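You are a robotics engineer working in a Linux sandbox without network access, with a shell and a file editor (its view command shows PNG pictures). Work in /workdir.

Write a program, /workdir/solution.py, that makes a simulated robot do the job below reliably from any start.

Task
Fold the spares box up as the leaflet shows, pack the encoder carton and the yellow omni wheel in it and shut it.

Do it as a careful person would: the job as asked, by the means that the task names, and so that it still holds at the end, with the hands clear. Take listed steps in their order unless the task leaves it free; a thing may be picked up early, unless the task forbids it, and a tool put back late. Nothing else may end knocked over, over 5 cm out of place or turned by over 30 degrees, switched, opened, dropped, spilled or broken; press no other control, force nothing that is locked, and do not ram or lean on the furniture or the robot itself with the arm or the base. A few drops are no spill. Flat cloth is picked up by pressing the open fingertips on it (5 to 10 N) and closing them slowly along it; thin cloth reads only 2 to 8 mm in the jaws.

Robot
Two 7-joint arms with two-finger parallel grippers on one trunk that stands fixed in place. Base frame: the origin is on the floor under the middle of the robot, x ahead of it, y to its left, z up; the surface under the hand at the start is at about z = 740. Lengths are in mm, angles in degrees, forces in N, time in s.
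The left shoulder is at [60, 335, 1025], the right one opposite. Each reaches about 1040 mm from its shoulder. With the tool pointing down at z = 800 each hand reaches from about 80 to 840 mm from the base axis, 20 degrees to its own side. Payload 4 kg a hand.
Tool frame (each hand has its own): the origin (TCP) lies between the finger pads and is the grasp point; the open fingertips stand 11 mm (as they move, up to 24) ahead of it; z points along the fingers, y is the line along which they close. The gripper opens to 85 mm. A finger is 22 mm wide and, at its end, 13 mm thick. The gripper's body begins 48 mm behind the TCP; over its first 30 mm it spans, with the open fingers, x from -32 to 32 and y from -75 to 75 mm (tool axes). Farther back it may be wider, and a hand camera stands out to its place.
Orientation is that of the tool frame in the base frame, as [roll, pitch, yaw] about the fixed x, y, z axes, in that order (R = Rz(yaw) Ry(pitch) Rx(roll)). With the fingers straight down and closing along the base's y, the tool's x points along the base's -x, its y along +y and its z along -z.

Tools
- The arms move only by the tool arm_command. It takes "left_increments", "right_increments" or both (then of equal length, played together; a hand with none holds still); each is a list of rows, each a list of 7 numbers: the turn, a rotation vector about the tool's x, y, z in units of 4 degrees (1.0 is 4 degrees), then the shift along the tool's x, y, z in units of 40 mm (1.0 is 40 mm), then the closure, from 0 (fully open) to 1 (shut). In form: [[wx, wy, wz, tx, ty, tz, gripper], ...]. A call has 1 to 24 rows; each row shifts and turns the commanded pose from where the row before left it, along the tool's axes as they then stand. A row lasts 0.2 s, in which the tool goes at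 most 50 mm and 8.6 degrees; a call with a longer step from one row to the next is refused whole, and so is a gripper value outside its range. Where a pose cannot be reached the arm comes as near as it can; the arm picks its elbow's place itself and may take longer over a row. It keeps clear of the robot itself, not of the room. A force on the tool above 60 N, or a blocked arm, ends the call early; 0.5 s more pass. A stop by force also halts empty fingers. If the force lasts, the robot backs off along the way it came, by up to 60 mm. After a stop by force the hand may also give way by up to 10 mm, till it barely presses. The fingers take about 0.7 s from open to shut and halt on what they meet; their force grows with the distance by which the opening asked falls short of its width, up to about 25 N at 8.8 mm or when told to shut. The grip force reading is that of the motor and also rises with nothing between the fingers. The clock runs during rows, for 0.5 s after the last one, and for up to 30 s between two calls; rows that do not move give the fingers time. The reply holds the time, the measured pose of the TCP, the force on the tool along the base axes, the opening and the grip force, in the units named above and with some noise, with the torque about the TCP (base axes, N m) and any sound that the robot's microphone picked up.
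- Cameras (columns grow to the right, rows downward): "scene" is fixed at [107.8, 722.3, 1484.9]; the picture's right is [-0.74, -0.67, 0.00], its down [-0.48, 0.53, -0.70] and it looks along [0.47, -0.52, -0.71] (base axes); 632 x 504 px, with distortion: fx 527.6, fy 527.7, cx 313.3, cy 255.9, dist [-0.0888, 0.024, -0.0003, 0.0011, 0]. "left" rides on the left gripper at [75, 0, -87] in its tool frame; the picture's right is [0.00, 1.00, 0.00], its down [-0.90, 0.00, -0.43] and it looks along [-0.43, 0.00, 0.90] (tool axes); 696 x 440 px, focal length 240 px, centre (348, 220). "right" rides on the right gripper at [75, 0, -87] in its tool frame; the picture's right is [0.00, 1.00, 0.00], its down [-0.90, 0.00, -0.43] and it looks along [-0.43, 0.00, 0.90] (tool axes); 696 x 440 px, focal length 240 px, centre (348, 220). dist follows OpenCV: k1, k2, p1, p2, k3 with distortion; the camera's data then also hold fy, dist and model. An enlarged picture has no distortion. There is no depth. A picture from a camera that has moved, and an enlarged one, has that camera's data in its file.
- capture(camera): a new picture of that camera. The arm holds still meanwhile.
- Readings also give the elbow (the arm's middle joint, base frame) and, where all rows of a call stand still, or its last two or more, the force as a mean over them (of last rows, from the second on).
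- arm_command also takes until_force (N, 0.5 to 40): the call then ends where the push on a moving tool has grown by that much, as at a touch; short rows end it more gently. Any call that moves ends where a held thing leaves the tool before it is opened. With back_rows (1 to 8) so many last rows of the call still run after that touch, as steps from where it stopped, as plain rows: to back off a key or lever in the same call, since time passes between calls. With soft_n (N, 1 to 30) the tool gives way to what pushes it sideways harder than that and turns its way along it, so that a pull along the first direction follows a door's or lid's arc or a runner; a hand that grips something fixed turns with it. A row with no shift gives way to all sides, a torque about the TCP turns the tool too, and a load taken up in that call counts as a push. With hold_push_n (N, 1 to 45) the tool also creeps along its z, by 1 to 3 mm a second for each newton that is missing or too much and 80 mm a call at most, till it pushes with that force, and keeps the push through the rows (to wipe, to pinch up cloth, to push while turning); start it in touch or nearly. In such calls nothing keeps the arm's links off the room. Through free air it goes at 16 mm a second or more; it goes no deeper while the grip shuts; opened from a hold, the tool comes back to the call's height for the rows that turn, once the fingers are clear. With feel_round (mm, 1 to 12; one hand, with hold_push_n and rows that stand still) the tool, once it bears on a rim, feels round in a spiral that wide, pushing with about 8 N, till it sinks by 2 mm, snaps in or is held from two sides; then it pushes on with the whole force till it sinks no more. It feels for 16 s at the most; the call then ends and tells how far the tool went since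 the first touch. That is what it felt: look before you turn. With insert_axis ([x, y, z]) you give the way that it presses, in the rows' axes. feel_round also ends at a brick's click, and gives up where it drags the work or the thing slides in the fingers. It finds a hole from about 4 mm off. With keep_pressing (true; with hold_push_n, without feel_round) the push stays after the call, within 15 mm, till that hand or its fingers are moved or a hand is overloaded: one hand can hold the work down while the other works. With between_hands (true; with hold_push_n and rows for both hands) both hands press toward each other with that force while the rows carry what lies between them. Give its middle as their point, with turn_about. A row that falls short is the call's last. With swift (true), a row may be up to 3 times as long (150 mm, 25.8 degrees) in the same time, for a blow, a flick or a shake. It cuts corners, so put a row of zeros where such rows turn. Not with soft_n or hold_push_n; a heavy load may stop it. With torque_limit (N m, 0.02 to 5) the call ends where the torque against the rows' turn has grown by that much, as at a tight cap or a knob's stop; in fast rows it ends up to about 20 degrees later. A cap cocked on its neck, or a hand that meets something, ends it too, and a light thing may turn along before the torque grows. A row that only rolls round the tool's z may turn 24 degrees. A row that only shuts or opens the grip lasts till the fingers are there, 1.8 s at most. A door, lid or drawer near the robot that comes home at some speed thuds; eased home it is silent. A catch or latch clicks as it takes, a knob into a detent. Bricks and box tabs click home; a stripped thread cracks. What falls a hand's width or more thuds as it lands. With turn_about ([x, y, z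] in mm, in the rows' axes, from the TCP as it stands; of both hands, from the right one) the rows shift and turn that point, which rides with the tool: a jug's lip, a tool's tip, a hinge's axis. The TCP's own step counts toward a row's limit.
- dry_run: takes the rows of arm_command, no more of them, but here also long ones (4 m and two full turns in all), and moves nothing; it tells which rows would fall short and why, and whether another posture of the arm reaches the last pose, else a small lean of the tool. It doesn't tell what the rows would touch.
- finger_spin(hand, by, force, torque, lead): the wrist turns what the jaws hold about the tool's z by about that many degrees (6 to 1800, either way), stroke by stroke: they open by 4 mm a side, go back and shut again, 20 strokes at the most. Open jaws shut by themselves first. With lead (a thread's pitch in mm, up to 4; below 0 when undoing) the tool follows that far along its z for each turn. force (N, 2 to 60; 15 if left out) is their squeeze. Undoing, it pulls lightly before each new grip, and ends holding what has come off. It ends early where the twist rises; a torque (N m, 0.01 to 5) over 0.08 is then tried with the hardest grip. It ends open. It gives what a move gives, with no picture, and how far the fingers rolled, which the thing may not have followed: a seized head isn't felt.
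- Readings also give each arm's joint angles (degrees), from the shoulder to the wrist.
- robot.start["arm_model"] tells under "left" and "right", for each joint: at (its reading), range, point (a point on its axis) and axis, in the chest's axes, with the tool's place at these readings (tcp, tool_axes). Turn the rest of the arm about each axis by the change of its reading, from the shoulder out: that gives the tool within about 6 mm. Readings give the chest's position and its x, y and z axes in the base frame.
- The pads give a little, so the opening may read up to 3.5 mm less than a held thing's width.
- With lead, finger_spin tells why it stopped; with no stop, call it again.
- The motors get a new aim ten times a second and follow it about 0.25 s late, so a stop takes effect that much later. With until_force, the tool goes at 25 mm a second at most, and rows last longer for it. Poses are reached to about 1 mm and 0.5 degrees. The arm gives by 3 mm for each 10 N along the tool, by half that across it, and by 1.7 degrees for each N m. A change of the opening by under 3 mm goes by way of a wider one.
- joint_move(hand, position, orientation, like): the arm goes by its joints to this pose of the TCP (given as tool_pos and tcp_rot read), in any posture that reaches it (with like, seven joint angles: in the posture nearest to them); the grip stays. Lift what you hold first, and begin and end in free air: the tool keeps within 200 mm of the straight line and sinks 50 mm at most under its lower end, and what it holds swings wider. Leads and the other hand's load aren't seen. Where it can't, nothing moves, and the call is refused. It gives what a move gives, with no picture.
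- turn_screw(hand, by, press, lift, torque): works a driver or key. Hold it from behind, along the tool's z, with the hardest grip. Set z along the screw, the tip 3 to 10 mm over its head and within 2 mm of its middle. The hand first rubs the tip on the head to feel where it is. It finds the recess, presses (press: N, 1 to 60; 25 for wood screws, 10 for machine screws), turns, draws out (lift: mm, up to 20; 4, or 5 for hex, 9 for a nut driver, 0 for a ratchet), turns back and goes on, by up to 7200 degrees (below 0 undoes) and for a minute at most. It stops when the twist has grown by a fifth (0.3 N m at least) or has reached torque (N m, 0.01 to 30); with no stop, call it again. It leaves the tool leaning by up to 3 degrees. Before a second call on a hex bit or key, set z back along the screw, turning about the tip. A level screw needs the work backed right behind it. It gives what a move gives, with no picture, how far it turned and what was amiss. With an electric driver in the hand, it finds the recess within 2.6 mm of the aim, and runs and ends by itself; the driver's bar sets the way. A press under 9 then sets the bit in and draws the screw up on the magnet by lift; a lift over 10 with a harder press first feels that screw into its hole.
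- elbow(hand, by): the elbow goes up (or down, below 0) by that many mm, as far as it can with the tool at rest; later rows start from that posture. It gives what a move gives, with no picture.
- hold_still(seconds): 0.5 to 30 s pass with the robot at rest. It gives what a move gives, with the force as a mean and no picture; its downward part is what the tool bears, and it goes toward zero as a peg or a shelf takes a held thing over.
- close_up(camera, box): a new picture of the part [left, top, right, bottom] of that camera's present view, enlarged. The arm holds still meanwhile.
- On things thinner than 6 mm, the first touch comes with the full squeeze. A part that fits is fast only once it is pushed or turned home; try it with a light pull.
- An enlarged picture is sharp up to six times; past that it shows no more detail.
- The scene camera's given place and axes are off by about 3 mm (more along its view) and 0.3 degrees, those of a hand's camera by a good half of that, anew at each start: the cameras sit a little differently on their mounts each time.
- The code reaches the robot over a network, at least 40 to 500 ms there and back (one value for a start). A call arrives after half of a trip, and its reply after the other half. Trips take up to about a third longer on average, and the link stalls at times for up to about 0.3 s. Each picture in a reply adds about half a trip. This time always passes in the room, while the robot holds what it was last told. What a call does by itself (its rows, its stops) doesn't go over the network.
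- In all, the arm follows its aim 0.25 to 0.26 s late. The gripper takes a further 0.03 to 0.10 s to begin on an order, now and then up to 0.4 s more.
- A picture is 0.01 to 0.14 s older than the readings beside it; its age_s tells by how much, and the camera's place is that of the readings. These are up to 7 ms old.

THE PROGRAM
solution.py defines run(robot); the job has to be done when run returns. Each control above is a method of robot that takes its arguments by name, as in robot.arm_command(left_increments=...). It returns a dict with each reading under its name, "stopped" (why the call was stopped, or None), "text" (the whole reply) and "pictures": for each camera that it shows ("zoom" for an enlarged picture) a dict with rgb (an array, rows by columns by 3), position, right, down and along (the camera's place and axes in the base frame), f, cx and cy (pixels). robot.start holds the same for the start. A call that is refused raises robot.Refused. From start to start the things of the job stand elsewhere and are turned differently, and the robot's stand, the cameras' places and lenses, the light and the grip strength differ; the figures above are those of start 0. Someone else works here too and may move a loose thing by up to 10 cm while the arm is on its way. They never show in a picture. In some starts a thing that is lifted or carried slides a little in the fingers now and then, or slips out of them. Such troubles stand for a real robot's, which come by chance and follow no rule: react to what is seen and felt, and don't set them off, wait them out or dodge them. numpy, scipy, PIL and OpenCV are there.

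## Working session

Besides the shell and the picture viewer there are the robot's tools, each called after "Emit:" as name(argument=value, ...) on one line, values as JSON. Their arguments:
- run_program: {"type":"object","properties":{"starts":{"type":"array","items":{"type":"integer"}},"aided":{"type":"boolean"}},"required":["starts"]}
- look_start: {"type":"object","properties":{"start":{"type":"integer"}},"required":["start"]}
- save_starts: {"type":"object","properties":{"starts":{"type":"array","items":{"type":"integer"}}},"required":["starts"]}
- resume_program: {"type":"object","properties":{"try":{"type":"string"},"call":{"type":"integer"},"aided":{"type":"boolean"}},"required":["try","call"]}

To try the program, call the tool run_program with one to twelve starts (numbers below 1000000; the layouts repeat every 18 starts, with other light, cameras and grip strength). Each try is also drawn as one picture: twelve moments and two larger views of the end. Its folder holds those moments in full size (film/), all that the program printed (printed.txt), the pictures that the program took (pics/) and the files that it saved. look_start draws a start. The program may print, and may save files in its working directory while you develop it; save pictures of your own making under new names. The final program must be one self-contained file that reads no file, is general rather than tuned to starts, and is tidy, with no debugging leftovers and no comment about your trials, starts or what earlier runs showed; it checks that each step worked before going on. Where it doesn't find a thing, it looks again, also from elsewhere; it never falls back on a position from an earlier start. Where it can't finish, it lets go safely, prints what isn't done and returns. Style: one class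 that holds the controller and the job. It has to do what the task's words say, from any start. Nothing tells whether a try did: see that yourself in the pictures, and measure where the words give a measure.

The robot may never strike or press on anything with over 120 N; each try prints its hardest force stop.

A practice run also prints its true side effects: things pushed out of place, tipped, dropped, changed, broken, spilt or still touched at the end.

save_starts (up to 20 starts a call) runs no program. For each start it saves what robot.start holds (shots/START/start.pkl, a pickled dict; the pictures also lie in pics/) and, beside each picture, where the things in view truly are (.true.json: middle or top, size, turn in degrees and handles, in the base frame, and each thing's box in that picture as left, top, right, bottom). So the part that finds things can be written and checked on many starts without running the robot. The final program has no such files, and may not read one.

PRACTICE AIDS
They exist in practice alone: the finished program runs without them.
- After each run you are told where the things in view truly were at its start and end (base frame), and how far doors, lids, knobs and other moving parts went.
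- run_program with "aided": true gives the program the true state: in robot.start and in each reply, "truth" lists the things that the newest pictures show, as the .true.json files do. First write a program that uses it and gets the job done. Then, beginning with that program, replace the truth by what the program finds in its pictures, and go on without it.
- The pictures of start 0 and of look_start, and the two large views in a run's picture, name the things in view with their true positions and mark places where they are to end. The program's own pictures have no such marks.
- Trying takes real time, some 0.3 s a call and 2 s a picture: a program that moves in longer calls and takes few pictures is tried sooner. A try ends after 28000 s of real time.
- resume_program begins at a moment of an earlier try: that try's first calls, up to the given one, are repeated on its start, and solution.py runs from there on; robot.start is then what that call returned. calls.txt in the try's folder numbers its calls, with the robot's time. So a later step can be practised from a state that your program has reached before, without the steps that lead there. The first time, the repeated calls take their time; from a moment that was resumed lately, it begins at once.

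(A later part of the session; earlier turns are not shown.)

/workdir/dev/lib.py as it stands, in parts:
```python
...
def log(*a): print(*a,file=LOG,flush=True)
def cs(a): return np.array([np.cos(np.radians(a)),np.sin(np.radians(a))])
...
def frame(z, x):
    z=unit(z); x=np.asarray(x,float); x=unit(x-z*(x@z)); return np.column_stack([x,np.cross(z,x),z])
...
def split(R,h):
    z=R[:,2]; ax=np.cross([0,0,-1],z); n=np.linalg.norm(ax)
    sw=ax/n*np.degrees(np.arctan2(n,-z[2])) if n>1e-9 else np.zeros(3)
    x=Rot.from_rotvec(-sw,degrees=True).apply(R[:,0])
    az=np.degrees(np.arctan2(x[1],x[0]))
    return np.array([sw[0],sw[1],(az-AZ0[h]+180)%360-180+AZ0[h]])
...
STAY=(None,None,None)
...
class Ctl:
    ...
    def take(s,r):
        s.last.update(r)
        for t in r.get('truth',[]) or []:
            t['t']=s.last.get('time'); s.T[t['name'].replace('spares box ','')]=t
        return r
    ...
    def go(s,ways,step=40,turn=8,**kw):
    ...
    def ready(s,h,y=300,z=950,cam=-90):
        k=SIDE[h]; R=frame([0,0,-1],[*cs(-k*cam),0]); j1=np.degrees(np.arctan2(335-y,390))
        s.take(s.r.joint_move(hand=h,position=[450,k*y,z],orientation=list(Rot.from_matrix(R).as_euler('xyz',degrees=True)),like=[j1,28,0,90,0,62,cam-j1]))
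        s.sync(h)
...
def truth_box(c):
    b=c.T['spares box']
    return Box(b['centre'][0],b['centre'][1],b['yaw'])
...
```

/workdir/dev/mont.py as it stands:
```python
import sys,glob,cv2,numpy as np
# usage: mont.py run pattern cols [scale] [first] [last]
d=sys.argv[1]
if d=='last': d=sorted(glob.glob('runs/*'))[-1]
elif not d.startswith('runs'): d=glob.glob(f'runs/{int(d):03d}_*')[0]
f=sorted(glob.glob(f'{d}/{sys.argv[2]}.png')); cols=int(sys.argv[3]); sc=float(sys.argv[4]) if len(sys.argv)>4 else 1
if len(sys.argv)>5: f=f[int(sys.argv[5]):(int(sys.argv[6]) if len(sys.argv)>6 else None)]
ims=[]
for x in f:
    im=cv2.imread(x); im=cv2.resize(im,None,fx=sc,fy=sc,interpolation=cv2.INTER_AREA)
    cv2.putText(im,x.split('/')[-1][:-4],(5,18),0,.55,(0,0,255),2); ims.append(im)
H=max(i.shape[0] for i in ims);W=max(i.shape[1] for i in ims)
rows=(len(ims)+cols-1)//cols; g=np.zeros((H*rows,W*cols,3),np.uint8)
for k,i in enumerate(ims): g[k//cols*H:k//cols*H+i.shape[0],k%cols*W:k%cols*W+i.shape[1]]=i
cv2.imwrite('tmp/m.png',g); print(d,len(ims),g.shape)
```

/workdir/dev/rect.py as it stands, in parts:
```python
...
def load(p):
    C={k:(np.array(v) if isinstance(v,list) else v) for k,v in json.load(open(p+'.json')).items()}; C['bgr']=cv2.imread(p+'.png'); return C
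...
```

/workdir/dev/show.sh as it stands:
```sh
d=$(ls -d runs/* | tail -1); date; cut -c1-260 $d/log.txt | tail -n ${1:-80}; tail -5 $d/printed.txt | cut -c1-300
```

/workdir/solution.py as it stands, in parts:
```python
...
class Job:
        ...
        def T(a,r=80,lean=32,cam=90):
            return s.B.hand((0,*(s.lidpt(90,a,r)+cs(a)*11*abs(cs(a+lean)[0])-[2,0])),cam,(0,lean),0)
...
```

```bash
cd /workdir; cat > dev/e10.py <<'E'
def run(robot):
    c=Ctl(robot)
    c.go({h:[(np.array([*c.cmd[h][0][:2],1085.]),None,None)] for h in SIDE})
    for h in sorted(SIDE,key=lambda h:-abs(c.cmd[h][0][1])): c.ready(h,400,1080); log(h,c.last['time'],c.last[h+'_joint angles'])
    for h in SIDE: c.take(robot.capture(camera=h))
    c.go({h:[(np.array([450,SIDE[h]*150,1080.]),None,None)] for h in SIDE})
    for h in SIDE: c.take(robot.capture(camera=h))
    json.dump(c.T,open('truth.json','w'))
    B=truth_box(c); h='left' if B.o[1]>0 else 'right'; o='right' if h=='left' else 'left'; k=SIDE[h]
    turn=(-B.yaw+90)%180-90
    H=lambda az,z:(B.o+[0,0,z+11],frame([0,0,-1],[*cs(az),0]),85)
    c.go({o:[(np.array([450,-k*420,1000.]),None,None)],h:[H(k*90-turn/2,190)]})
    c.take(robot.capture(camera=h))
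    az=k*90-turn/2
    c.go({h:[H(az,10)]}); c.go({h:[H(az,-3)]*3},step=8); log(c.last[h+'_mean force'])
    y0=c.T['spares box']['yaw']; t=np.clip(turn,-15,15) if abs(turn)>10 else 10
    c.go({h:[H(az+t,-3)]+[STAY]*2},turn=5); log(c.last[h+'_mean force'],c.last[h+'_wrist_torque'])
    c.go({h:[H(az+t,120)]}); c.take(robot.capture(camera=h)); log('turned',t,c.T['spares box']['yaw']-y0,B.o,c.T['spares box']['centre'],c.last['time'])
E
cat dev/lib.py dev/e10.py > solution.py
```

```text
(no output)
```

Emit:
run_program(starts=[2,8,13,14], aided=true)

```text
start 2: the program ran to its end; ended at 29 s after 15 calls; force stops 0; side effects: none; picture: runs/039_start2/film.png
truly, at the start (base frame, mm): spares box middle [420.0, -173.0, 741.0], turned -67.0 degrees; encoder carton middle [452.0, 152.0, 749.0], turned -175.0 degrees; spares box inside top [422.0, -173.0, 743.0], turned -67.0 degrees; yellow omni wheel middle [580.0, -318.0, 748.0], turned 140.0 degrees; orange ball middle [602.0, -442.0, 765.0], turned 96.0 degrees; ball dish middle [602.0, -442.0, 749.0], turned -87.0 degrees; spares box right side middle [461.0, -270.0, 741.0], turned to -0.0 degrees (shut 90.0, open 0.0); spares box right front ear middle [385.0, -302.0, 741.0], turned to -0.0 degrees (shut 90.0, open 0.0); spares box right back ear middle [534.0, -240.0, 741.0], turned to 0.0 degrees (shut 90.0, open 0.0); spares box left side middle [380.0, -76.0, 741.0], turned to -0.0 degrees (shut 90.0, open 0.0); spares box left back ear middle [454.0, -46.0, 741.0], turned to 0.0 degrees (shut 90.0, open 0.0); spares box left front ear middle [304.0, -108.0, 741.0], turned to -0.0 degrees (shut 90.0, open 0.0); spares box left lid wing middle [530.0, -26.0, 741.0], turned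 to 0.0 degrees (shut 90.0, open 0.0); spares box right lid wing middle [602.0, -199.0, 741.0], turned to 0.0 degrees (shut 90.0, open 0.0); spares box back wall middle [495.0, -142.0, 741.0], turned to -0.0 degrees (shut 90.0, open 0.0); spares box front wall middle [346.0, -204.0, 741.0], turned to -0.0 degrees (shut 90.0, open 0.0)
truly, at the end (base frame, mm): spares box middle [420.0, -174.0, 741.0], turned -67.0 degrees; encoder carton middle [452.0, 152.0, 749.0], turned -175.0 degrees; spares box inside top [422.0, -173.0, 743.0], turned -67.0 degrees; yellow omni wheel middle [580.0, -318.0, 748.0], turned 140.0 degrees; spares box back wall middle [494.0, -143.0, 742.0], turned to 0.0 degrees (shut 90.0, open 0.0); spares box front wall middle [346.0, -205.0, 742.0], turned to 0.0 degrees (shut 90.0, open 0.0); spares box right side middle [461.0, -271.0, 742.0], turned to 0.0 degrees (shut 90.0, open 0.0); spares box left side middle [379.0, -77.0, 742.0], turned to 0.0 degrees (shut 90.0, open 0.0); spares box wall top middle [321.0, -215.0, 742.0], turned to -0.0 degrees (shut 90.0, open 0.0); spares box right back ear middle [534.0, -240.0, 742.0], turned to 0.0 degrees (shut 90.0, open 0.0); spares box left back ear middle [453.0, -46.0, 742.0], turned to 0.0 degrees (shut 90.0, open 0.0); spares box right front ear middle [385.0, -303.0, 742.0], turned to 0.0 degrees (shut 90.0, open 0.0); spares box left front ear middle [303.0, -109.0, 742.0], turned to 0.0 degrees (shut 90.0, open 0.0); spares box inner wall middle [297.0, -226.0, 742.0], turned to -0.0 degrees (shut 90.0, open 0.0); spares box lid middle [563.0, -114.0, 742.0], turned to -0.0 degrees (shut 90.0, open 0.0); spares box right lid wing middle [602.0, -199.0, 742.0], turned to 0.0 degrees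 (shut 90.0, open 0.0)
truly, parts that move: spares box right side turns from 90 (shut) to 0 (open) degrees: -0 at the start, -0 to -0 on the way, 0 at the end; spares box right front ear turns from 90 (shut) to 0 (open) degrees: -0 at the start, -0 to -0 on the way, 0 at the end; spares box right back ear turns from 90 (shut) to 0 (open) degrees: 0 at the start, 0 to 0 on the way, 0 at the end; spares box left side turns from 90 (shut) to 0 (open) degrees: -0 at the start, -0 to -0 on the way, 0 at the end; spares box left back ear turns from 90 (shut) to 0 (open) degrees: 0 at the start, 0 to 0 on the way, 0 at the end; spares box left front ear turns from 90 (shut) to 0 (open) degrees: -0 at the start, -0 to -0 on the way, 0 at the end; spares box left lid wing turns from 90 (shut) to 0 (open) degrees: 0 at the start, 0 to 0 on the way, 0 at the end; spares box right lid wing turns from 90 (shut) to 0 (open) degrees: 0 at the start, 0 to 0 on the way, 0 at the end

start 8: the program ran to its end; ended at 42 s after 15 calls; force stops 0; side effects: none; picture: runs/039_start8/film.png
truly, at the start (base frame, mm): spares box middle [518.0, -120.0, 741.0], turned -106.0 degrees; encoder carton middle [397.0, 139.0, 749.0], turned -121.0 degrees; spares box inside top [520.0, -120.0, 743.0], turned -106.0 degrees; yellow omni wheel middle [491.0, -352.0, 748.0], turned -141.0 degrees; spares box left front ear middle [469.0, 4.0, 741.0], turned to -0.0 degrees (shut 90.0, open 0.0); spares box left side middle [548.0, -19.0, 741.0], turned to -0.0 degrees (shut 90.0, open 0.0); spares box right side middle [489.0, -221.0, 741.0], turned to -0.0 degrees (shut 90.0, open 0.0); spares box wall top middle [416.0, -89.0, 741.0], turned to -0.0 degrees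 (shut 90.0, open 0.0); spares box front wall middle [441.0, -97.0, 741.0], turned to -0.0 degrees (shut 90.0, open 0.0); spares box right front ear middle [410.0, -197.0, 741.0], turned to -0.0 degrees (shut 90.0, open 0.0); spares box inner wall middle [390.0, -82.0, 741.0], turned to 0.0 degrees (shut 90.0, open 0.0); spares box right back ear middle [565.0, -243.0, 741.0], turned to 0.0 degrees (shut 90.0, open 0.0); spares box left back ear middle [624.0, -42.0, 741.0], turned to 0.0 degrees (shut 90.0, open 0.0); spares box right lid wing middle [643.0, -254.0, 741.0], turned to 0.0 degrees (shut 90.0, open 0.0); spares box back wall middle [595.0, -142.0, 741.0], turned to -0.0 degrees (shut 90.0, open 0.0); spares box lid middle [667.0, -164.0, 741.0], turned to -0.0 degrees (shut 90.0, open 0.0)
truly, at the end (base frame, mm): spares box middle [518.0, -118.0, 741.0], turned -108.0 degrees; encoder carton middle [397.0, 139.0, 749.0], turned -121.0 degrees; spares box inside top [520.0, -118.0, 743.0], turned -108.0 degrees; yellow omni wheel middle [491.0, -352.0, 748.0], turned -141.0 degrees; spares box back wall middle [594.0, -143.0, 742.0], turned to 0.0 degrees (shut 90.0, open 0.0); spares box front wall middle [442.0, -92.0, 742.0], turned to 0.0 degrees (shut 90.0, open 0.0); spares box right side middle [485.0, -217.0, 742.0], turned to 0.0 degrees (shut 90.0, open 0.0); spares box left side middle [551.0, -18.0, 742.0], turned to 0.1 degrees (shut 90.0, open 0.0); spares box wall top middle [416.0, -84.0, 742.0], turned to -0.0 degrees (shut 90.0, open 0.0); spares box right back ear middle [560.0, -242.0, 742.0], turned to 0.0 degrees (shut 90.0, open 0.0); spares box right front ear middle [407.0, -191.0, 742.0], turned to 0.0 degrees (shut 90.0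, open 0.0); spares box left back ear middle [627.0, -43.0, 742.0], turned to 0.1 degrees (shut 90.0, open 0.0); spares box inner wall middle [391.0, -75.0, 742.0], turned to -0.0 degrees (shut 90.0, open 0.0); spares box left front ear middle [473.0, 8.0, 742.0], turned to 0.0 degrees (shut 90.0, open 0.0); spares box lid middle [665.0, -167.0, 742.0], turned to -0.0 degrees (shut 90.0, open 0.0); spares box right lid wing middle [638.0, -256.0, 742.0], turned to 0.0 degrees (shut 90.0, open 0.0)
truly, parts that move: spares box left front ear turns from 90 (shut) to 0 (open) degrees: -0 at the start, -0 to -0 on the way, 0 at the end; spares box left side turns from 90 (shut) to 0 (open) degrees: -0 at the start, -0 to 0.1 on the way, 0.1 at the end; spares box right side turns from 90 (shut) to 0 (open) degrees: -0 at the start, -0 to -0 on the way, 0 at the end; spares box wall top turns from 90 (shut) to 0 (open) degrees: -0 at the start, -0 to -0 on the way, -0 at the end; spares box front wall turns from 90 (shut) to 0 (open) degrees: -0 at the start, -0 to -0 on the way, 0 at the end; spares box right front ear turns from 90 (shut) to 0 (open) degrees: -0 at the start, -0 to -0 on the way, 0 at the end; spares box inner wall turns from 90 (shut) to 0 (open) degrees: 0 at the start, 0 to 0 on the way, -0 at the end; spares box right back ear turns from 90 (shut) to 0 (open) degrees: 0 at the start, 0 to 0 on the way, 0 at the end

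start 13: the program ran to its end; ended at 37 s after 15 calls; force stops 0; side effects: none; picture: runs/039_start13/film.png
truly, at the start (base frame, mm): spares box middle [492.0, 23.0, 741.0], turned -33.0 degrees; encoder carton middle [304.0, 183.0, 749.0], turned -110.0 degrees; spares box inside top [493.0, 25.0, 743.0], turned -33.0 degrees; yellow omni wheel middle [310.0, -202.0, 748.0], turned -61.0 degrees; spares box left lid wing middle [500.0, 207.0, 741.0], turned to 0.0 degrees (shut 90.0, open 0.0); spares box left back ear middle [448.0, 147.0, 741.0], turned to 0.0 degrees (shut 90.0, open 0.0); orange ball middle [539.0, -219.0, 765.0], turned 56.0 degrees; spares box lid middle [578.0, 153.0, 741.0], turned to -0.0 degrees (shut 90.0, open 0.0); spares box lid flap middle [616.0, 212.0, 741.0], turned to 0.0 degrees (shut 90.0, open 0.0); spares box inner wall middle [419.0, -88.0, 741.0], turned to 0.0 degrees (shut 90.0, open 0.0); spares box wall top middle [434.0, -66.0, 741.0], turned to -0.0 degrees (shut 90.0, open 0.0); ball dish middle [539.0, -219.0, 749.0], turned -127.0 degrees; spares box front wall middle [448.0, -44.0, 741.0], turned to -0.0 degrees (shut 90.0, open 0.0); spares box right front ear middle [535.0, -103.0, 741.0], turned to -0.0 degrees (shut 90.0, open 0.0); spares box back wall middle [536.0, 90.0, 741.0], turned to -0.0 degrees (shut 90.0, open 0.0); spares box left side middle [404.0, 81.0, 741.0], turned to -0.0 degrees (shut 90.0, open 0.0)
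truly, at the end (base frame, mm): spares box middle [493.0, 22.0, 742.0], turned -32.0 degrees; encoder carton middle [304.0, 183.0, 749.0], turned -110.0 degrees; spares box inside top [494.0, 23.0, 743.0], turned -32.0 degrees; yellow omni wheel middle [310.0, -202.0, 748.0], turned -61.0 degrees; spares box back wall middle [536.0, 90.0, 742.0], turned to 0.0 degrees (shut 90.0, open 0.0); spares box front wall middle [450.0, -46.0, 742.0], turned to 0.0 degrees (shut 90.0, open 0.0); spares box right side middle [582.0, -34.0, 742.0], turned to 0.0 degrees (shut 90.0, open 0.0); spares box left side middle [404.0, 78.0, 742.0], turned to 0.0 degrees (shut 90.0, open 0.0); spares box wall top middle [436.0, -69.0, 742.0], turned to -0.0 degrees (shut 90.0, open 0.0); spares box right back ear middle [624.0, 33.0, 742.0], turned to 0.0 degrees (shut 90.0, open 0.0); spares box left back ear middle [447.0, 145.0, 742.0], turned to 0.0 degrees (shut 90.0, open 0.0); spares box right front ear middle [538.0, -104.0, 742.0], turned to 0.0 degrees (shut 90.0, open 0.0); spares box inner wall middle [422.0, -91.0, 742.0], turned to -0.0 degrees (shut 90.0, open 0.0); spares box left front ear middle [360.0, 8.0, 742.0], turned to 0.0 degrees (shut 90.0, open 0.0); spares box lid middle [576.0, 153.0, 742.0], turned to -0.0 degrees (shut 90.0, open 0.0); spares box right lid wing middle [657.0, 106.0, 742.0], turned to 0.0 degrees (shut 90.0, open 0.0)
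truly, parts that move: spares box left lid wing turns from 90 (shut) to 0 (open) degrees: 0 at the start, 0 to 0 on the way, 0 at the end; spares box left back ear turns from 90 (shut) to 0 (open) degrees: 0 at the start, 0 to 0 on the way, 0 at the end; spares box lid turns from 90 (shut) to 0 (open) degrees: -0 at the start, -0 to -0 on the way, -0 at the end; spares box lid flap turns from 90 (shut) to 0 (open) degrees: 0 at the start, 0 to 0 on the way, 0 at the end; spares box inner wall turns from 90 (shut) to 0 (open) degrees: 0 at the start, 0 to 0 on the way, -0 at the end; spares box wall top turns from 90 (shut) to 0 (open) degrees: -0 at the start, -0 to -0 on the way, -0 at the end; spares box front wall turns from 90 (shut) to 0 (open) degrees: -0 at the start, -0 to -0 on the way, 0 at the end; spares box right front ear turns from 90 (shut) to 0 (open) degrees: -0 at the start, -0 to -0 on the way, 0 at the end

start 14: the program ran to its end; ended at 30 s after 15 calls; force stops 0; side effects: none; picture: runs/039_start14/film.png
truly, at the start (base frame, mm): spares box middle [403.0, -97.0, 741.0], turned 48.0 degrees; encoder carton middle [552.0, 135.0, 749.0], turned 69.0 degrees; spares box inside top [402.0, -96.0, 743.0], turned 48.0 degrees; yellow omni wheel middle [342.0, -320.0, 748.0], turned -135.0 degrees; spares box right back ear middle [414.0, 34.0, 741.0], turned to 0.0 degrees (shut 90.0, open 0.0); spares box right side middle [474.0, -19.0, 741.0], turned to -0.0 degrees (shut 90.0, open 0.0); spares box right lid wing middle [348.0, 78.0, 741.0], turned to 0.0 degrees (shut 90.0, open 0.0); leaflet middle [800.0, 31.0, 873.0], turned -86.0 degrees; spares box right front ear middle [535.0, -74.0, 741.0], turned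 to -0.0 degrees (shut 90.0, open 0.0); orange ball middle [669.0, -292.0, 765.0], turned 64.0 degrees; spares box back wall middle [344.0, -44.0, 741.0], turned to -0.0 degrees (shut 90.0, open 0.0); spares box left front ear middle [395.0, -230.0, 741.0], turned to -0.0 degrees (shut 90.0, open 0.0); spares box lid middle [288.0, 6.0, 741.0], turned to -0.0 degrees (shut 90.0, open 0.0); ball dish middle [669.0, -292.0, 749.0], turned -119.0 degrees; spares box inner wall middle [503.0, -186.0, 741.0], turned to -0.0 degrees (shut 90.0, open 0.0); spares box wall top middle [483.0, -169.0, 741.0], turned to -0.0 degrees (shut 90.0, open 0.0)
truly, at the end (base frame, mm): spares box middle [404.0, -96.0, 741.0], turned 48.0 degrees; encoder carton middle [552.0, 135.0, 749.0], turned 69.0 degrees; spares box inside top [402.0, -95.0, 743.0], turned 48.0 degrees; yellow omni wheel middle [342.0, -320.0, 748.0], turned -135.0 degrees; spares box back wall middle [344.0, -42.0, 742.0], turned to 0.0 degrees (shut 90.0, open 0.0); spares box front wall middle [463.0, -151.0, 741.0], turned to -0.0 degrees (shut 90.0, open 0.0); spares box left side middle [333.0, -174.0, 742.0], turned to 0.0 degrees (shut 90.0, open 0.0); spares box right side middle [474.0, -19.0, 742.0], turned to 0.0 degrees (shut 90.0, open 0.0); spares box wall top middle [483.0, -169.0, 742.0], turned to -0.0 degrees (shut 90.0, open 0.0); spares box left back ear middle [274.0, -120.0, 742.0], turned to 0.0 degrees (shut 90.0, open 0.0); spares box right back ear middle [415.0, 35.0, 742.0], turned to 0.0 degrees (shut 90.0, open 0.0); spares box left front ear middle [394.0, -230.0, 742.0], turned to 0.0 degrees (shut 90.0, open 0.0); spares box right front ear middle [535.0, -74.0, 742.0], turned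 to 0.0 degrees (shut 90.0, open 0.0); spares box inner wall middle [502.0, -187.0, 741.0], turned to -0.0 degrees (shut 90.0, open 0.0); spares box lid middle [289.0, 8.0, 742.0], turned to -0.0 degrees (shut 90.0, open 0.0); spares box left lid wing middle [224.0, -59.0, 742.0], turned to -0.0 degrees (shut 90.0, open 0.0)
truly, parts that move: spares box right back ear turns from 90 (shut) to 0 (open) degrees: 0 at the start, 0 to 0 on the way, 0 at the end; spares box right side turns from 90 (shut) to 0 (open) degrees: -0 at the start, -0 to -0 on the way, 0 at the end; spares box right lid wing turns from 90 (shut) to 0 (open) degrees: 0 at the start, 0 to 0 on the way, -0 at the end; spares box right front ear turns from 90 (shut) to 0 (open) degrees: -0 at the start, -0 to -0 on the way, 0 at the end; spares box back wall turns from 90 (shut) to 0 (open) degrees: -0 at the start, -0 to -0 on the way, 0 at the end; spares box left front ear turns from 90 (shut) to 0 (open) degrees: -0 at the start, -0 to -0 on the way, 0 at the end; spares box lid turns from 90 (shut) to 0 (open) degrees: -0 at the start, -0 to -0 on the way, -0 at the end; spares box inner wall turns from 90 (shut) to 0 (open) degrees: -0 at the start, -0 to -0 on the way, -0 at the end
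```

```bash
cd /workdir; for d in $(ls -d runs/* | tail -4); do echo $d; cat $d/log.txt; done
```

```text
runs/039_start13
left 13.2 [-10.8, 11.9, -0.5, 86.7, 0.0, 81.6, -79.4]
right 25.1 [-7.2, 11.6, 3.9, 87.0, -0.7, 81.4, -78.9]
[-2.63, 1.27, 11.36]
[-1.41, 2.36, 11.12] [0.0, 0.19, -0.27]
turned 15.0 1.0 [492.  23. 740.] [493.0, 22.0, 742.0] 37.1
runs/039_start14
right 5.5 [-7.9, 11.7, 3.2, 86.9, -0.8, 81.4, -78.8]
left 17.7 [-7.8, 11.6, 3.0, 87.0, -0.4, 81.4, -79.0]
[-2.41, -1.64, 14.23]
[-1.02, -0.96, 12.63] [-0.05, 0.12, 0.29]
turned -15.0 0.0 [403. -97. 740.] [404.0, -96.0, 741.0] 30.2
runs/039_start2
right 5.6 [-6.8, 11.5, 4.4, 87.3, -0.9, 81.1, -78.5]
left 17.1 [-8.1, 11.5, 2.8, 87.2, -0.5, 81.2, -78.9]
[-2.77, -1.3, 13.85]
[-0.37, 1.39, 10.68] [-0.02, 0.06, -0.28]
turned 15.0 0.0 [ 420. -173.  740.] [420.0, -174.0, 741.0] 28.9
runs/039_start8
right 13.3 [-10.7, 11.9, -0.4, 86.7, -0.1, 81.6, -79.6]
left 25.2 [-7.8, 11.7, 3.1, 86.9, -0.6, 81.5, -78.9]
[-2.83, -2.58, 11.55]
[-0.21, -1.02, 10.49] [-0.02, 0.09, 0.34]
turned -15.0 -2.0 [ 518. -120.  740.] [518.0, -118.0, 741.0] 41.3
```

```bash
cd /workdir; cat > dev/e11.py <<'E'
def run(robot):
    c=Ctl(robot); c.take(robot.capture(camera='left')); h='right'
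    B=truth_box(c); x,y,yaw=*B.o[:2],B.yaw
    def H(q,z):
        u=np.array([*cs(q[2]),0]); p=np.array([q[0],q[1],740+z+11])+105*u
        return (p,frame([0,0,-1],u),85)
    q0=np.array([x,y,yaw]); q1=np.array([480,-60,-180])
    c.go({'left':[(np.array([450,420,1000.]),None,None)],h:[H(q0,100)]})
    c.go({h:[H(q0,10)]}); c.go({h:[H(q0,-3)]*3},step=8); log(c.last[h+'_mean force'])
    q1=np.array([480,-60,-136])
    c.go({h:[H(q0+(q1-q0)*t,-3) for t in np.linspace(0,1,8)[1:]]+[STAY]*2},turn=5); log(c.last[h+'_mean force'],c.last[h+'_wrist_torque'])
    c.go({h:[H(q1,120)]}); c.take(robot.capture(camera=h)); log(q0,q1,c.T['spares box']['yaw'],c.T['spares box']['centre'],c.last['time'])
E
cat dev/lib.py dev/e11.py > solution.py; cat runs/039_start8/calls.txt | tail -8
```

```text
8 30.1 s capture
9 32.8 s arm_command
10 33.1 s capture
11 35.2 s arm_command
12 36.8 s arm_command
13 38.9 s arm_command
14 41.3 s arm_command
15 41.7 s capture
```

Emit:
resume_program(try="039_start8", call=15, aided=true)

```text
start 8: the program ran to its end; ended at 53 s after 7 calls; force stops 0; side effects: none; picture: runs/040_start8/film.png
truly, at the start (base frame, mm): spares box middle [518.0, -120.0, 741.0], turned -106.0 degrees; encoder carton middle [397.0, 139.0, 749.0], turned -121.0 degrees; spares box inside top [520.0, -120.0, 743.0], turned -106.0 degrees; yellow omni wheel middle [491.0, -352.0, 748.0], turned -141.0 degrees; spares box left front ear middle [469.0, 4.0, 741.0], turned to -0.0 degrees (shut 90.0, open 0.0); spares box left side middle [548.0, -19.0, 741.0], turned to -0.0 degrees (shut 90.0, open 0.0); spares box right side middle [489.0, -221.0, 741.0], turned to -0.0 degrees (shut 90.0, open 0.0); spares box wall top middle [416.0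, -89.0, 741.0], turned to -0.0 degrees (shut 90.0, open 0.0); spares box front wall middle [441.0, -97.0, 741.0], turned to -0.0 degrees (shut 90.0, open 0.0); spares box right front ear middle [410.0, -197.0, 741.0], turned to -0.0 degrees (shut 90.0, open 0.0); spares box inner wall middle [390.0, -82.0, 741.0], turned to 0.0 degrees (shut 90.0, open 0.0); spares box right back ear middle [565.0, -243.0, 741.0], turned to 0.0 degrees (shut 90.0, open 0.0); spares box left back ear middle [624.0, -42.0, 741.0], turned to 0.0 degrees (shut 90.0, open 0.0); spares box right lid wing middle [643.0, -254.0, 741.0], turned to 0.0 degrees (shut 90.0, open 0.0); spares box back wall middle [595.0, -142.0, 741.0], turned to -0.0 degrees (shut 90.0, open 0.0); spares box lid middle [667.0, -164.0, 741.0], turned to -0.0 degrees (shut 90.0, open 0.0)
truly, at the end (base frame, mm): spares box middle [491.0, -74.0, 741.0], turned -131.0 degrees; encoder carton middle [397.0, 139.0, 749.0], turned -121.0 degrees; spares box inside top [493.0, -75.0, 743.0], turned -131.0 degrees; yellow omni wheel middle [491.0, -352.0, 748.0], turned -141.0 degrees; spares box right side middle [422.0, -154.0, 741.0], turned to 0.0 degrees (shut 90.0, open 0.0); spares box right front ear middle [360.0, -99.0, 742.0], turned to 0.0 degrees (shut 90.0, open 0.0); spares box right back ear middle [483.0, -206.0, 742.0], turned to 0.2 degrees (shut 90.0, open 0.0); spares box front wall middle [431.0, -22.0, 742.0], turned to 0.1 degrees (shut 90.0, open 0.0); spares box wall top middle [411.0, -4.0, 742.0], turned to 0.0 degrees (shut 90.0, open 0.0); spares box inner wall middle [391.0, 14.0, 742.0], turned to -0.0 degrees (shut 90.0, open 0.0); spares box back wall middle [552.0, -127.0, 742.0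], turned to 0.0 degrees (shut 90.0, open 0.0); spares box right lid wing middle [549.0, -249.0, 742.0], turned to 0.1 degrees (shut 90.0, open 0.0); spares box lid middle [608.0, -176.0, 742.0], turned to -0.0 degrees (shut 90.0, open 0.0); spares box left side middle [561.0, 5.0, 742.0], turned to 0.0 degrees (shut 90.0, open 0.0); spares box left front ear middle [498.0, 59.0, 742.0], turned to 0.2 degrees (shut 90.0, open 0.0); spares box left back ear middle [620.0, -48.0, 742.0], turned to 0.1 degrees (shut 90.0, open 0.0)
truly, parts that move: spares box left front ear turns from 90 (shut) to 0 (open) degrees: -0 at the start, -0 to 0.2 on the way, 0.2 at the end; spares box left side turns from 90 (shut) to 0 (open) degrees: -0 at the start, -0 to -0 on the way, 0 at the end; spares box right side turns from 90 (shut) to 0 (open) degrees: -0 at the start, -0 to -0 on the way, 0 at the end; spares box wall top turns from 90 (shut) to 0 (open) degrees: -0 at the start, -0 to -0 on the way, 0 at the end; spares box front wall turns from 90 (shut) to 0 (open) degrees: -0 at the start, -0 to 0.1 on the way, 0.1 at the end; spares box right front ear turns from 90 (shut) to 0 (open) degrees: -0 at the start, -0 to 0.1 on the way, 0 at the end; spares box inner wall turns from 90 (shut) to 0 (open) degrees: 0 at the start, 0 to 0 on the way, -0 at the end; spares box right back ear turns from 90 (shut) to 0 (open) degrees: 0 at the start, 0 to 0.2 on the way, 0.2 at the end
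```

```bash
cd /workdir; sh dev/show.sh 20; python3 dev/mont.py runs/039_start13 'pics/*[0-9]_[lr]*' 3 0.8 2
```

```text
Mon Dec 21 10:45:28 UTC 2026
[-2.25, -2.42, 10.75]
[1.91, -2.1, 10.32] [-0.27, -0.25, -0.02]
[ 518. -118. -108.] [ 480  -60 -136] -131.0 [491.0, -74.0, 741.0] 52.4
runs/039_start13 6 (704, 1671, 3)
```

View /workdir/tmp/m.png

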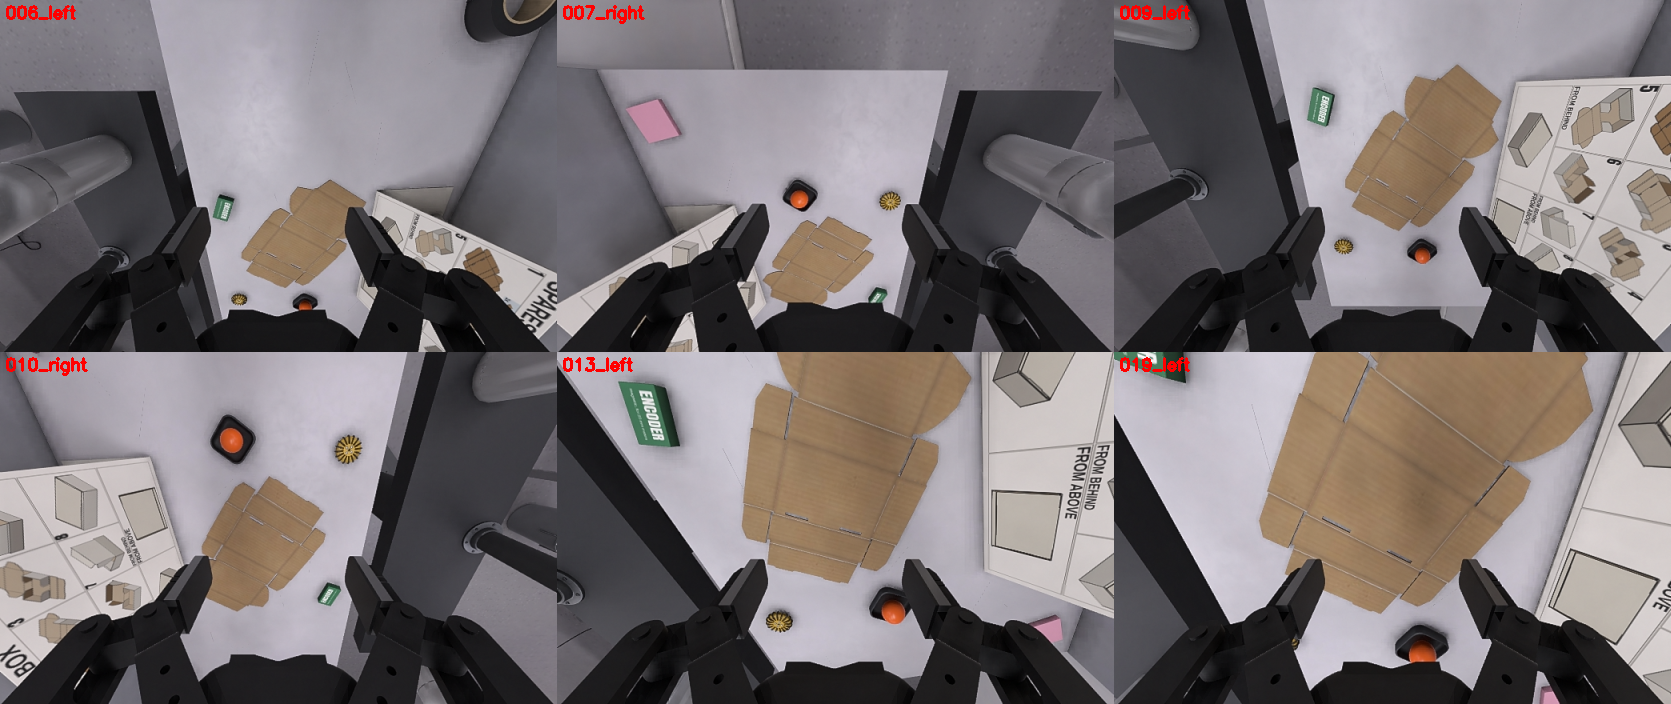

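```bash
cd /workdir
ls runs/036_start15 dev; for r in 032 036; do f=$(ls runs/${r}_*/*.py 2>/dev/null | head -1); [ -n "$f" ] && sed -n '/^def run/,$p' $f; done; grep -E "top|>>" runs/023*/log.txt | head -8 | cut -c1-120
python3 - <<'E'
import sys,json,glob,cv2,numpy as np
sys.path.insert(0,'dev'); from rect import load
def px(C,p):
    d=np.array(p)-C['position']; z=d@C['along']; return C['cx']+C['f']*(d@C['right'])/z,C['cy']+C['f']*(d@C['down'])/z
np.set_printoptions(precision=2,suppress=True,linewidth=200)
for i in range(0,18,2):
  for h in ('left','right'):
    C=load(f'shots/{i}/pics/000_{h}'); T={t['name']:t for t in json.load(open(f'shots/{i}/pics/000_{h}.true.json'))['things']}
    L=np.log(cv2.GaussianBlur(C['bgr'].astype('f4'),(0,0),1)+2); F=np.dstack([L[...,2]-L[...,0],L[...,2]-L[...,1],L[...,1]])
    top=F[:250].reshape(-1,3); m=top[:,2]>np.percentile(top[:,2],70); ref=np.median(top[m],0)
    out=f'{i:2d}{h[0]} {ref}'
    for n in ('spares box','encoder carton','yellow omni wheel','orange ball'):
        if n in T:
            u,v=px(C,T[n]['centre'])
            if 5<u<690 and 5<v<435:
                r=int(C['f']*14/np.linalg.norm(np.array(T[n]['centre'])-C['position'])); w=F[max(0,int(v)-r):int(v)+r,max(0,int(u)-r):int(u)+r].reshape(-1,3)-ref
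                out+=f' {n.split()[-1]} {np.median(w,0)}'
    print(out)
E
```

```text
dev:
e1.py
e10.py
e11.py
e2.py
e3.py
e4.py
e5.py
e6.py
e7.py
e8.py
e9.py
lib.py
mont.py
rect.py
show.sh
steps.py

runs/036_start15:
calls.txt
film
film.png
log.txt
pics
printed.txt
solution.py
def run(robot):
    j=Job(robot); c=j.c; s=j
    j.look((0,-60,35),70)
    j.home()
    j.rise(j.L,130); j.go(j.L,[j.B.hand((0,230,130),90,(0,0),85)])
    j.go(j.F,[j.B.hand((0,0,130),-90,(0,-28),44)])
    j.hold(j.F,-15,111)
    j.panel(j.L,(77,172),0,39,90,170,5)
    j.rise(j.F,60); j.rise(j.L,110)
    j.hold(j.F,15,111)
    j.panel(j.L,(-77,172),180,39,90,180,5)
    j.rise(j.F,60); j.rise(j.L,110)
    j.go(j.L,[j.B.hand((0,260,110),0,(0,0),85)])
    j.hold(j.F,0,115,lean=35)
    j.panel(j.L,(0,206.5),90,38.5,0,180,15)
def run(robot):
    j=Job(robot); c=j.c; s=j
    j.look((0,130,35),130)
    j.rise(j.F,60); j.rise(j.L,110)
    j.go(j.L,[j.B.hand((0,260,110),0,(0,0),85)])
    j.hold(j.F,0,115,lean=35)
    j.panel(j.L,(0,206.5),90,38.5,0,98,0)
    j.rise(j.F,100); j.rise(j.L,110)
    j.hold(j.F,0,22,lean=35,push=15)
    j.back()
    j.rise(j.F,100)
    j.shut()
    c.take(robot.hold_still(seconds=10)); j.look((0,0,40),110)
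top [-4.7 -0.1  8.2] [-47.4 -35.1  15.9] 46.8
    >> 47.1 RBE=-71 RFE=-71 RS=158 [493.0, -9.0, 741.0] 176.0 0
    >> 50.0 RBE=-36 RFE=-36 RS=89 [493.0, -9.0, 741.0] 176.0 0
   !! 52.7 ['stopped in row 2 (right hand): the held thing left the tool; the commanded pose is now the measured one']
top [ 5.4 -1.5  8.5] [ 50.6 -35.2  22.5] 46.4
    >> 80.7 LBE=-28 LFE=-28 LS=147 RBE=-36 RFE=-36 RS=89 [490.0, -8.0, 741.0] 177.0 0
    >> 83.7 LBE=-13 LFE=-13 LS=87 RBE=-36 RFE=-36 RS=89 [490.0, -8.0, 741.0] 177.0 0
   !! 86.3 ['stopped in row 2 (right hand): the held thing left the tool; the commanded pose is now the measured one']
 0l [0.07 0.09 5.27] box [ 0.51  0.17 -0.34] carton [-0.05 -0.2  -0.2 ]
 0r [0.04 0.07 5.23] box [ 0.52  0.18 -0.39] carton [-0.22 -0.56 -0.48] wheel [ 0.97  0.17 -0.29] ball [ 1.79  0.81 -0.66]
 2l [0.02 0.07 5.15] box [ 0.54  0.2  -0.41] carton [-0.02 -0.16 -0.17] wheel [ 1.    0.2  -0.45] ball [ 1.83  0.87 -0.89]
 2r [0.15 0.14 5.2 ] box [ 0.54  0.2  -0.45] wheel [ 1.03  0.18 -0.36] ball [ 1.71  0.82 -0.69]
 4l [-0.07  0.03  5.18] box [ 0.52  0.2  -0.52] carton [ 0.01 -0.08 -0.03] wheel [ 1.08  0.19 -0.36]
 4r [-0.16  0.02  5.21] box [ 0.52  0.2  -0.54] carton [-0.01 -0.12  0.01] wheel [ 0.9   0.17 -0.36]
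 6l [-0.04  0.05  5.24] box [ 0.51  0.18 -0.34] carton [-0.09 -0.3  -0.25] ball [ 1.8   0.87 -0.88]
 6r [-0.11 -0.    5.19] box [ 0.51  0.18 -0.42] wheel [ 0.91  0.17 -0.41] ball [ 1.81  0.84 -0.77]
 8l [0.01 0.05 5.17] box [ 0.53  0.19 -0.44] carton [-0.05 -0.2  -0.21] wheel [ 0.94  0.18 -0.6 ]
 8r [0.06 0.07 5.02] box [ 0.55  0.19 -0.46] carton [ 0.01 -0.08  0.03] wheel [ 1.02  0.19 -0.46]
10l [0.04 0.06 5.33] box [ 0.52  0.18 -0.33] carton [-0.08 -0.24 -0.31] ball [ 1.58  0.8  -0.77]
10r [-0.01  0.03  5.32] box [ 0.52  0.18 -0.32] wheel [ 0.9   0.16 -0.34] ball [ 1.74  0.83 -0.76]
12l [0.02 0.07 5.06] box [ 0.53  0.18 -0.26] carton [-0.11 -0.36 -0.29] ball [ 1.74  0.84 -0.75]
12r [0.06 0.09 5.16] box [ 0.53  0.19 -0.26] wheel [ 0.83  0.15 -0.17] ball [ 1.67  0.82 -0.66]
14l [0.1  0.11 5.08] box [ 0.54  0.19 -0.36] carton [-0.01 -0.13 -0.15] ball [ 2.04  0.88 -0.84]
14r [0.04 0.07 5.1 ] box [ 0.53  0.19 -0.32] carton [-0.16 -0.45 -0.49] wheel [ 0.63  0.13 -0.13] ball [ 1.79  0.84 -0.74]
16l [0.09 0.1  5.25] box [ 0.52  0.17 -0.29] carton [-0.14 -0.41 -0.31] wheel [ 0.91  0.16 -0.32] ball [ 1.55  0.78 -0.6 ]
16r [0.08 0.09 5.3 ] box [ 0.52  0.18 -0.37] carton [-0.02 -0.1   0.05] wheel [ 0.89  0.18 -0.56] ball [ 1.58  0.77 -0.67]
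```

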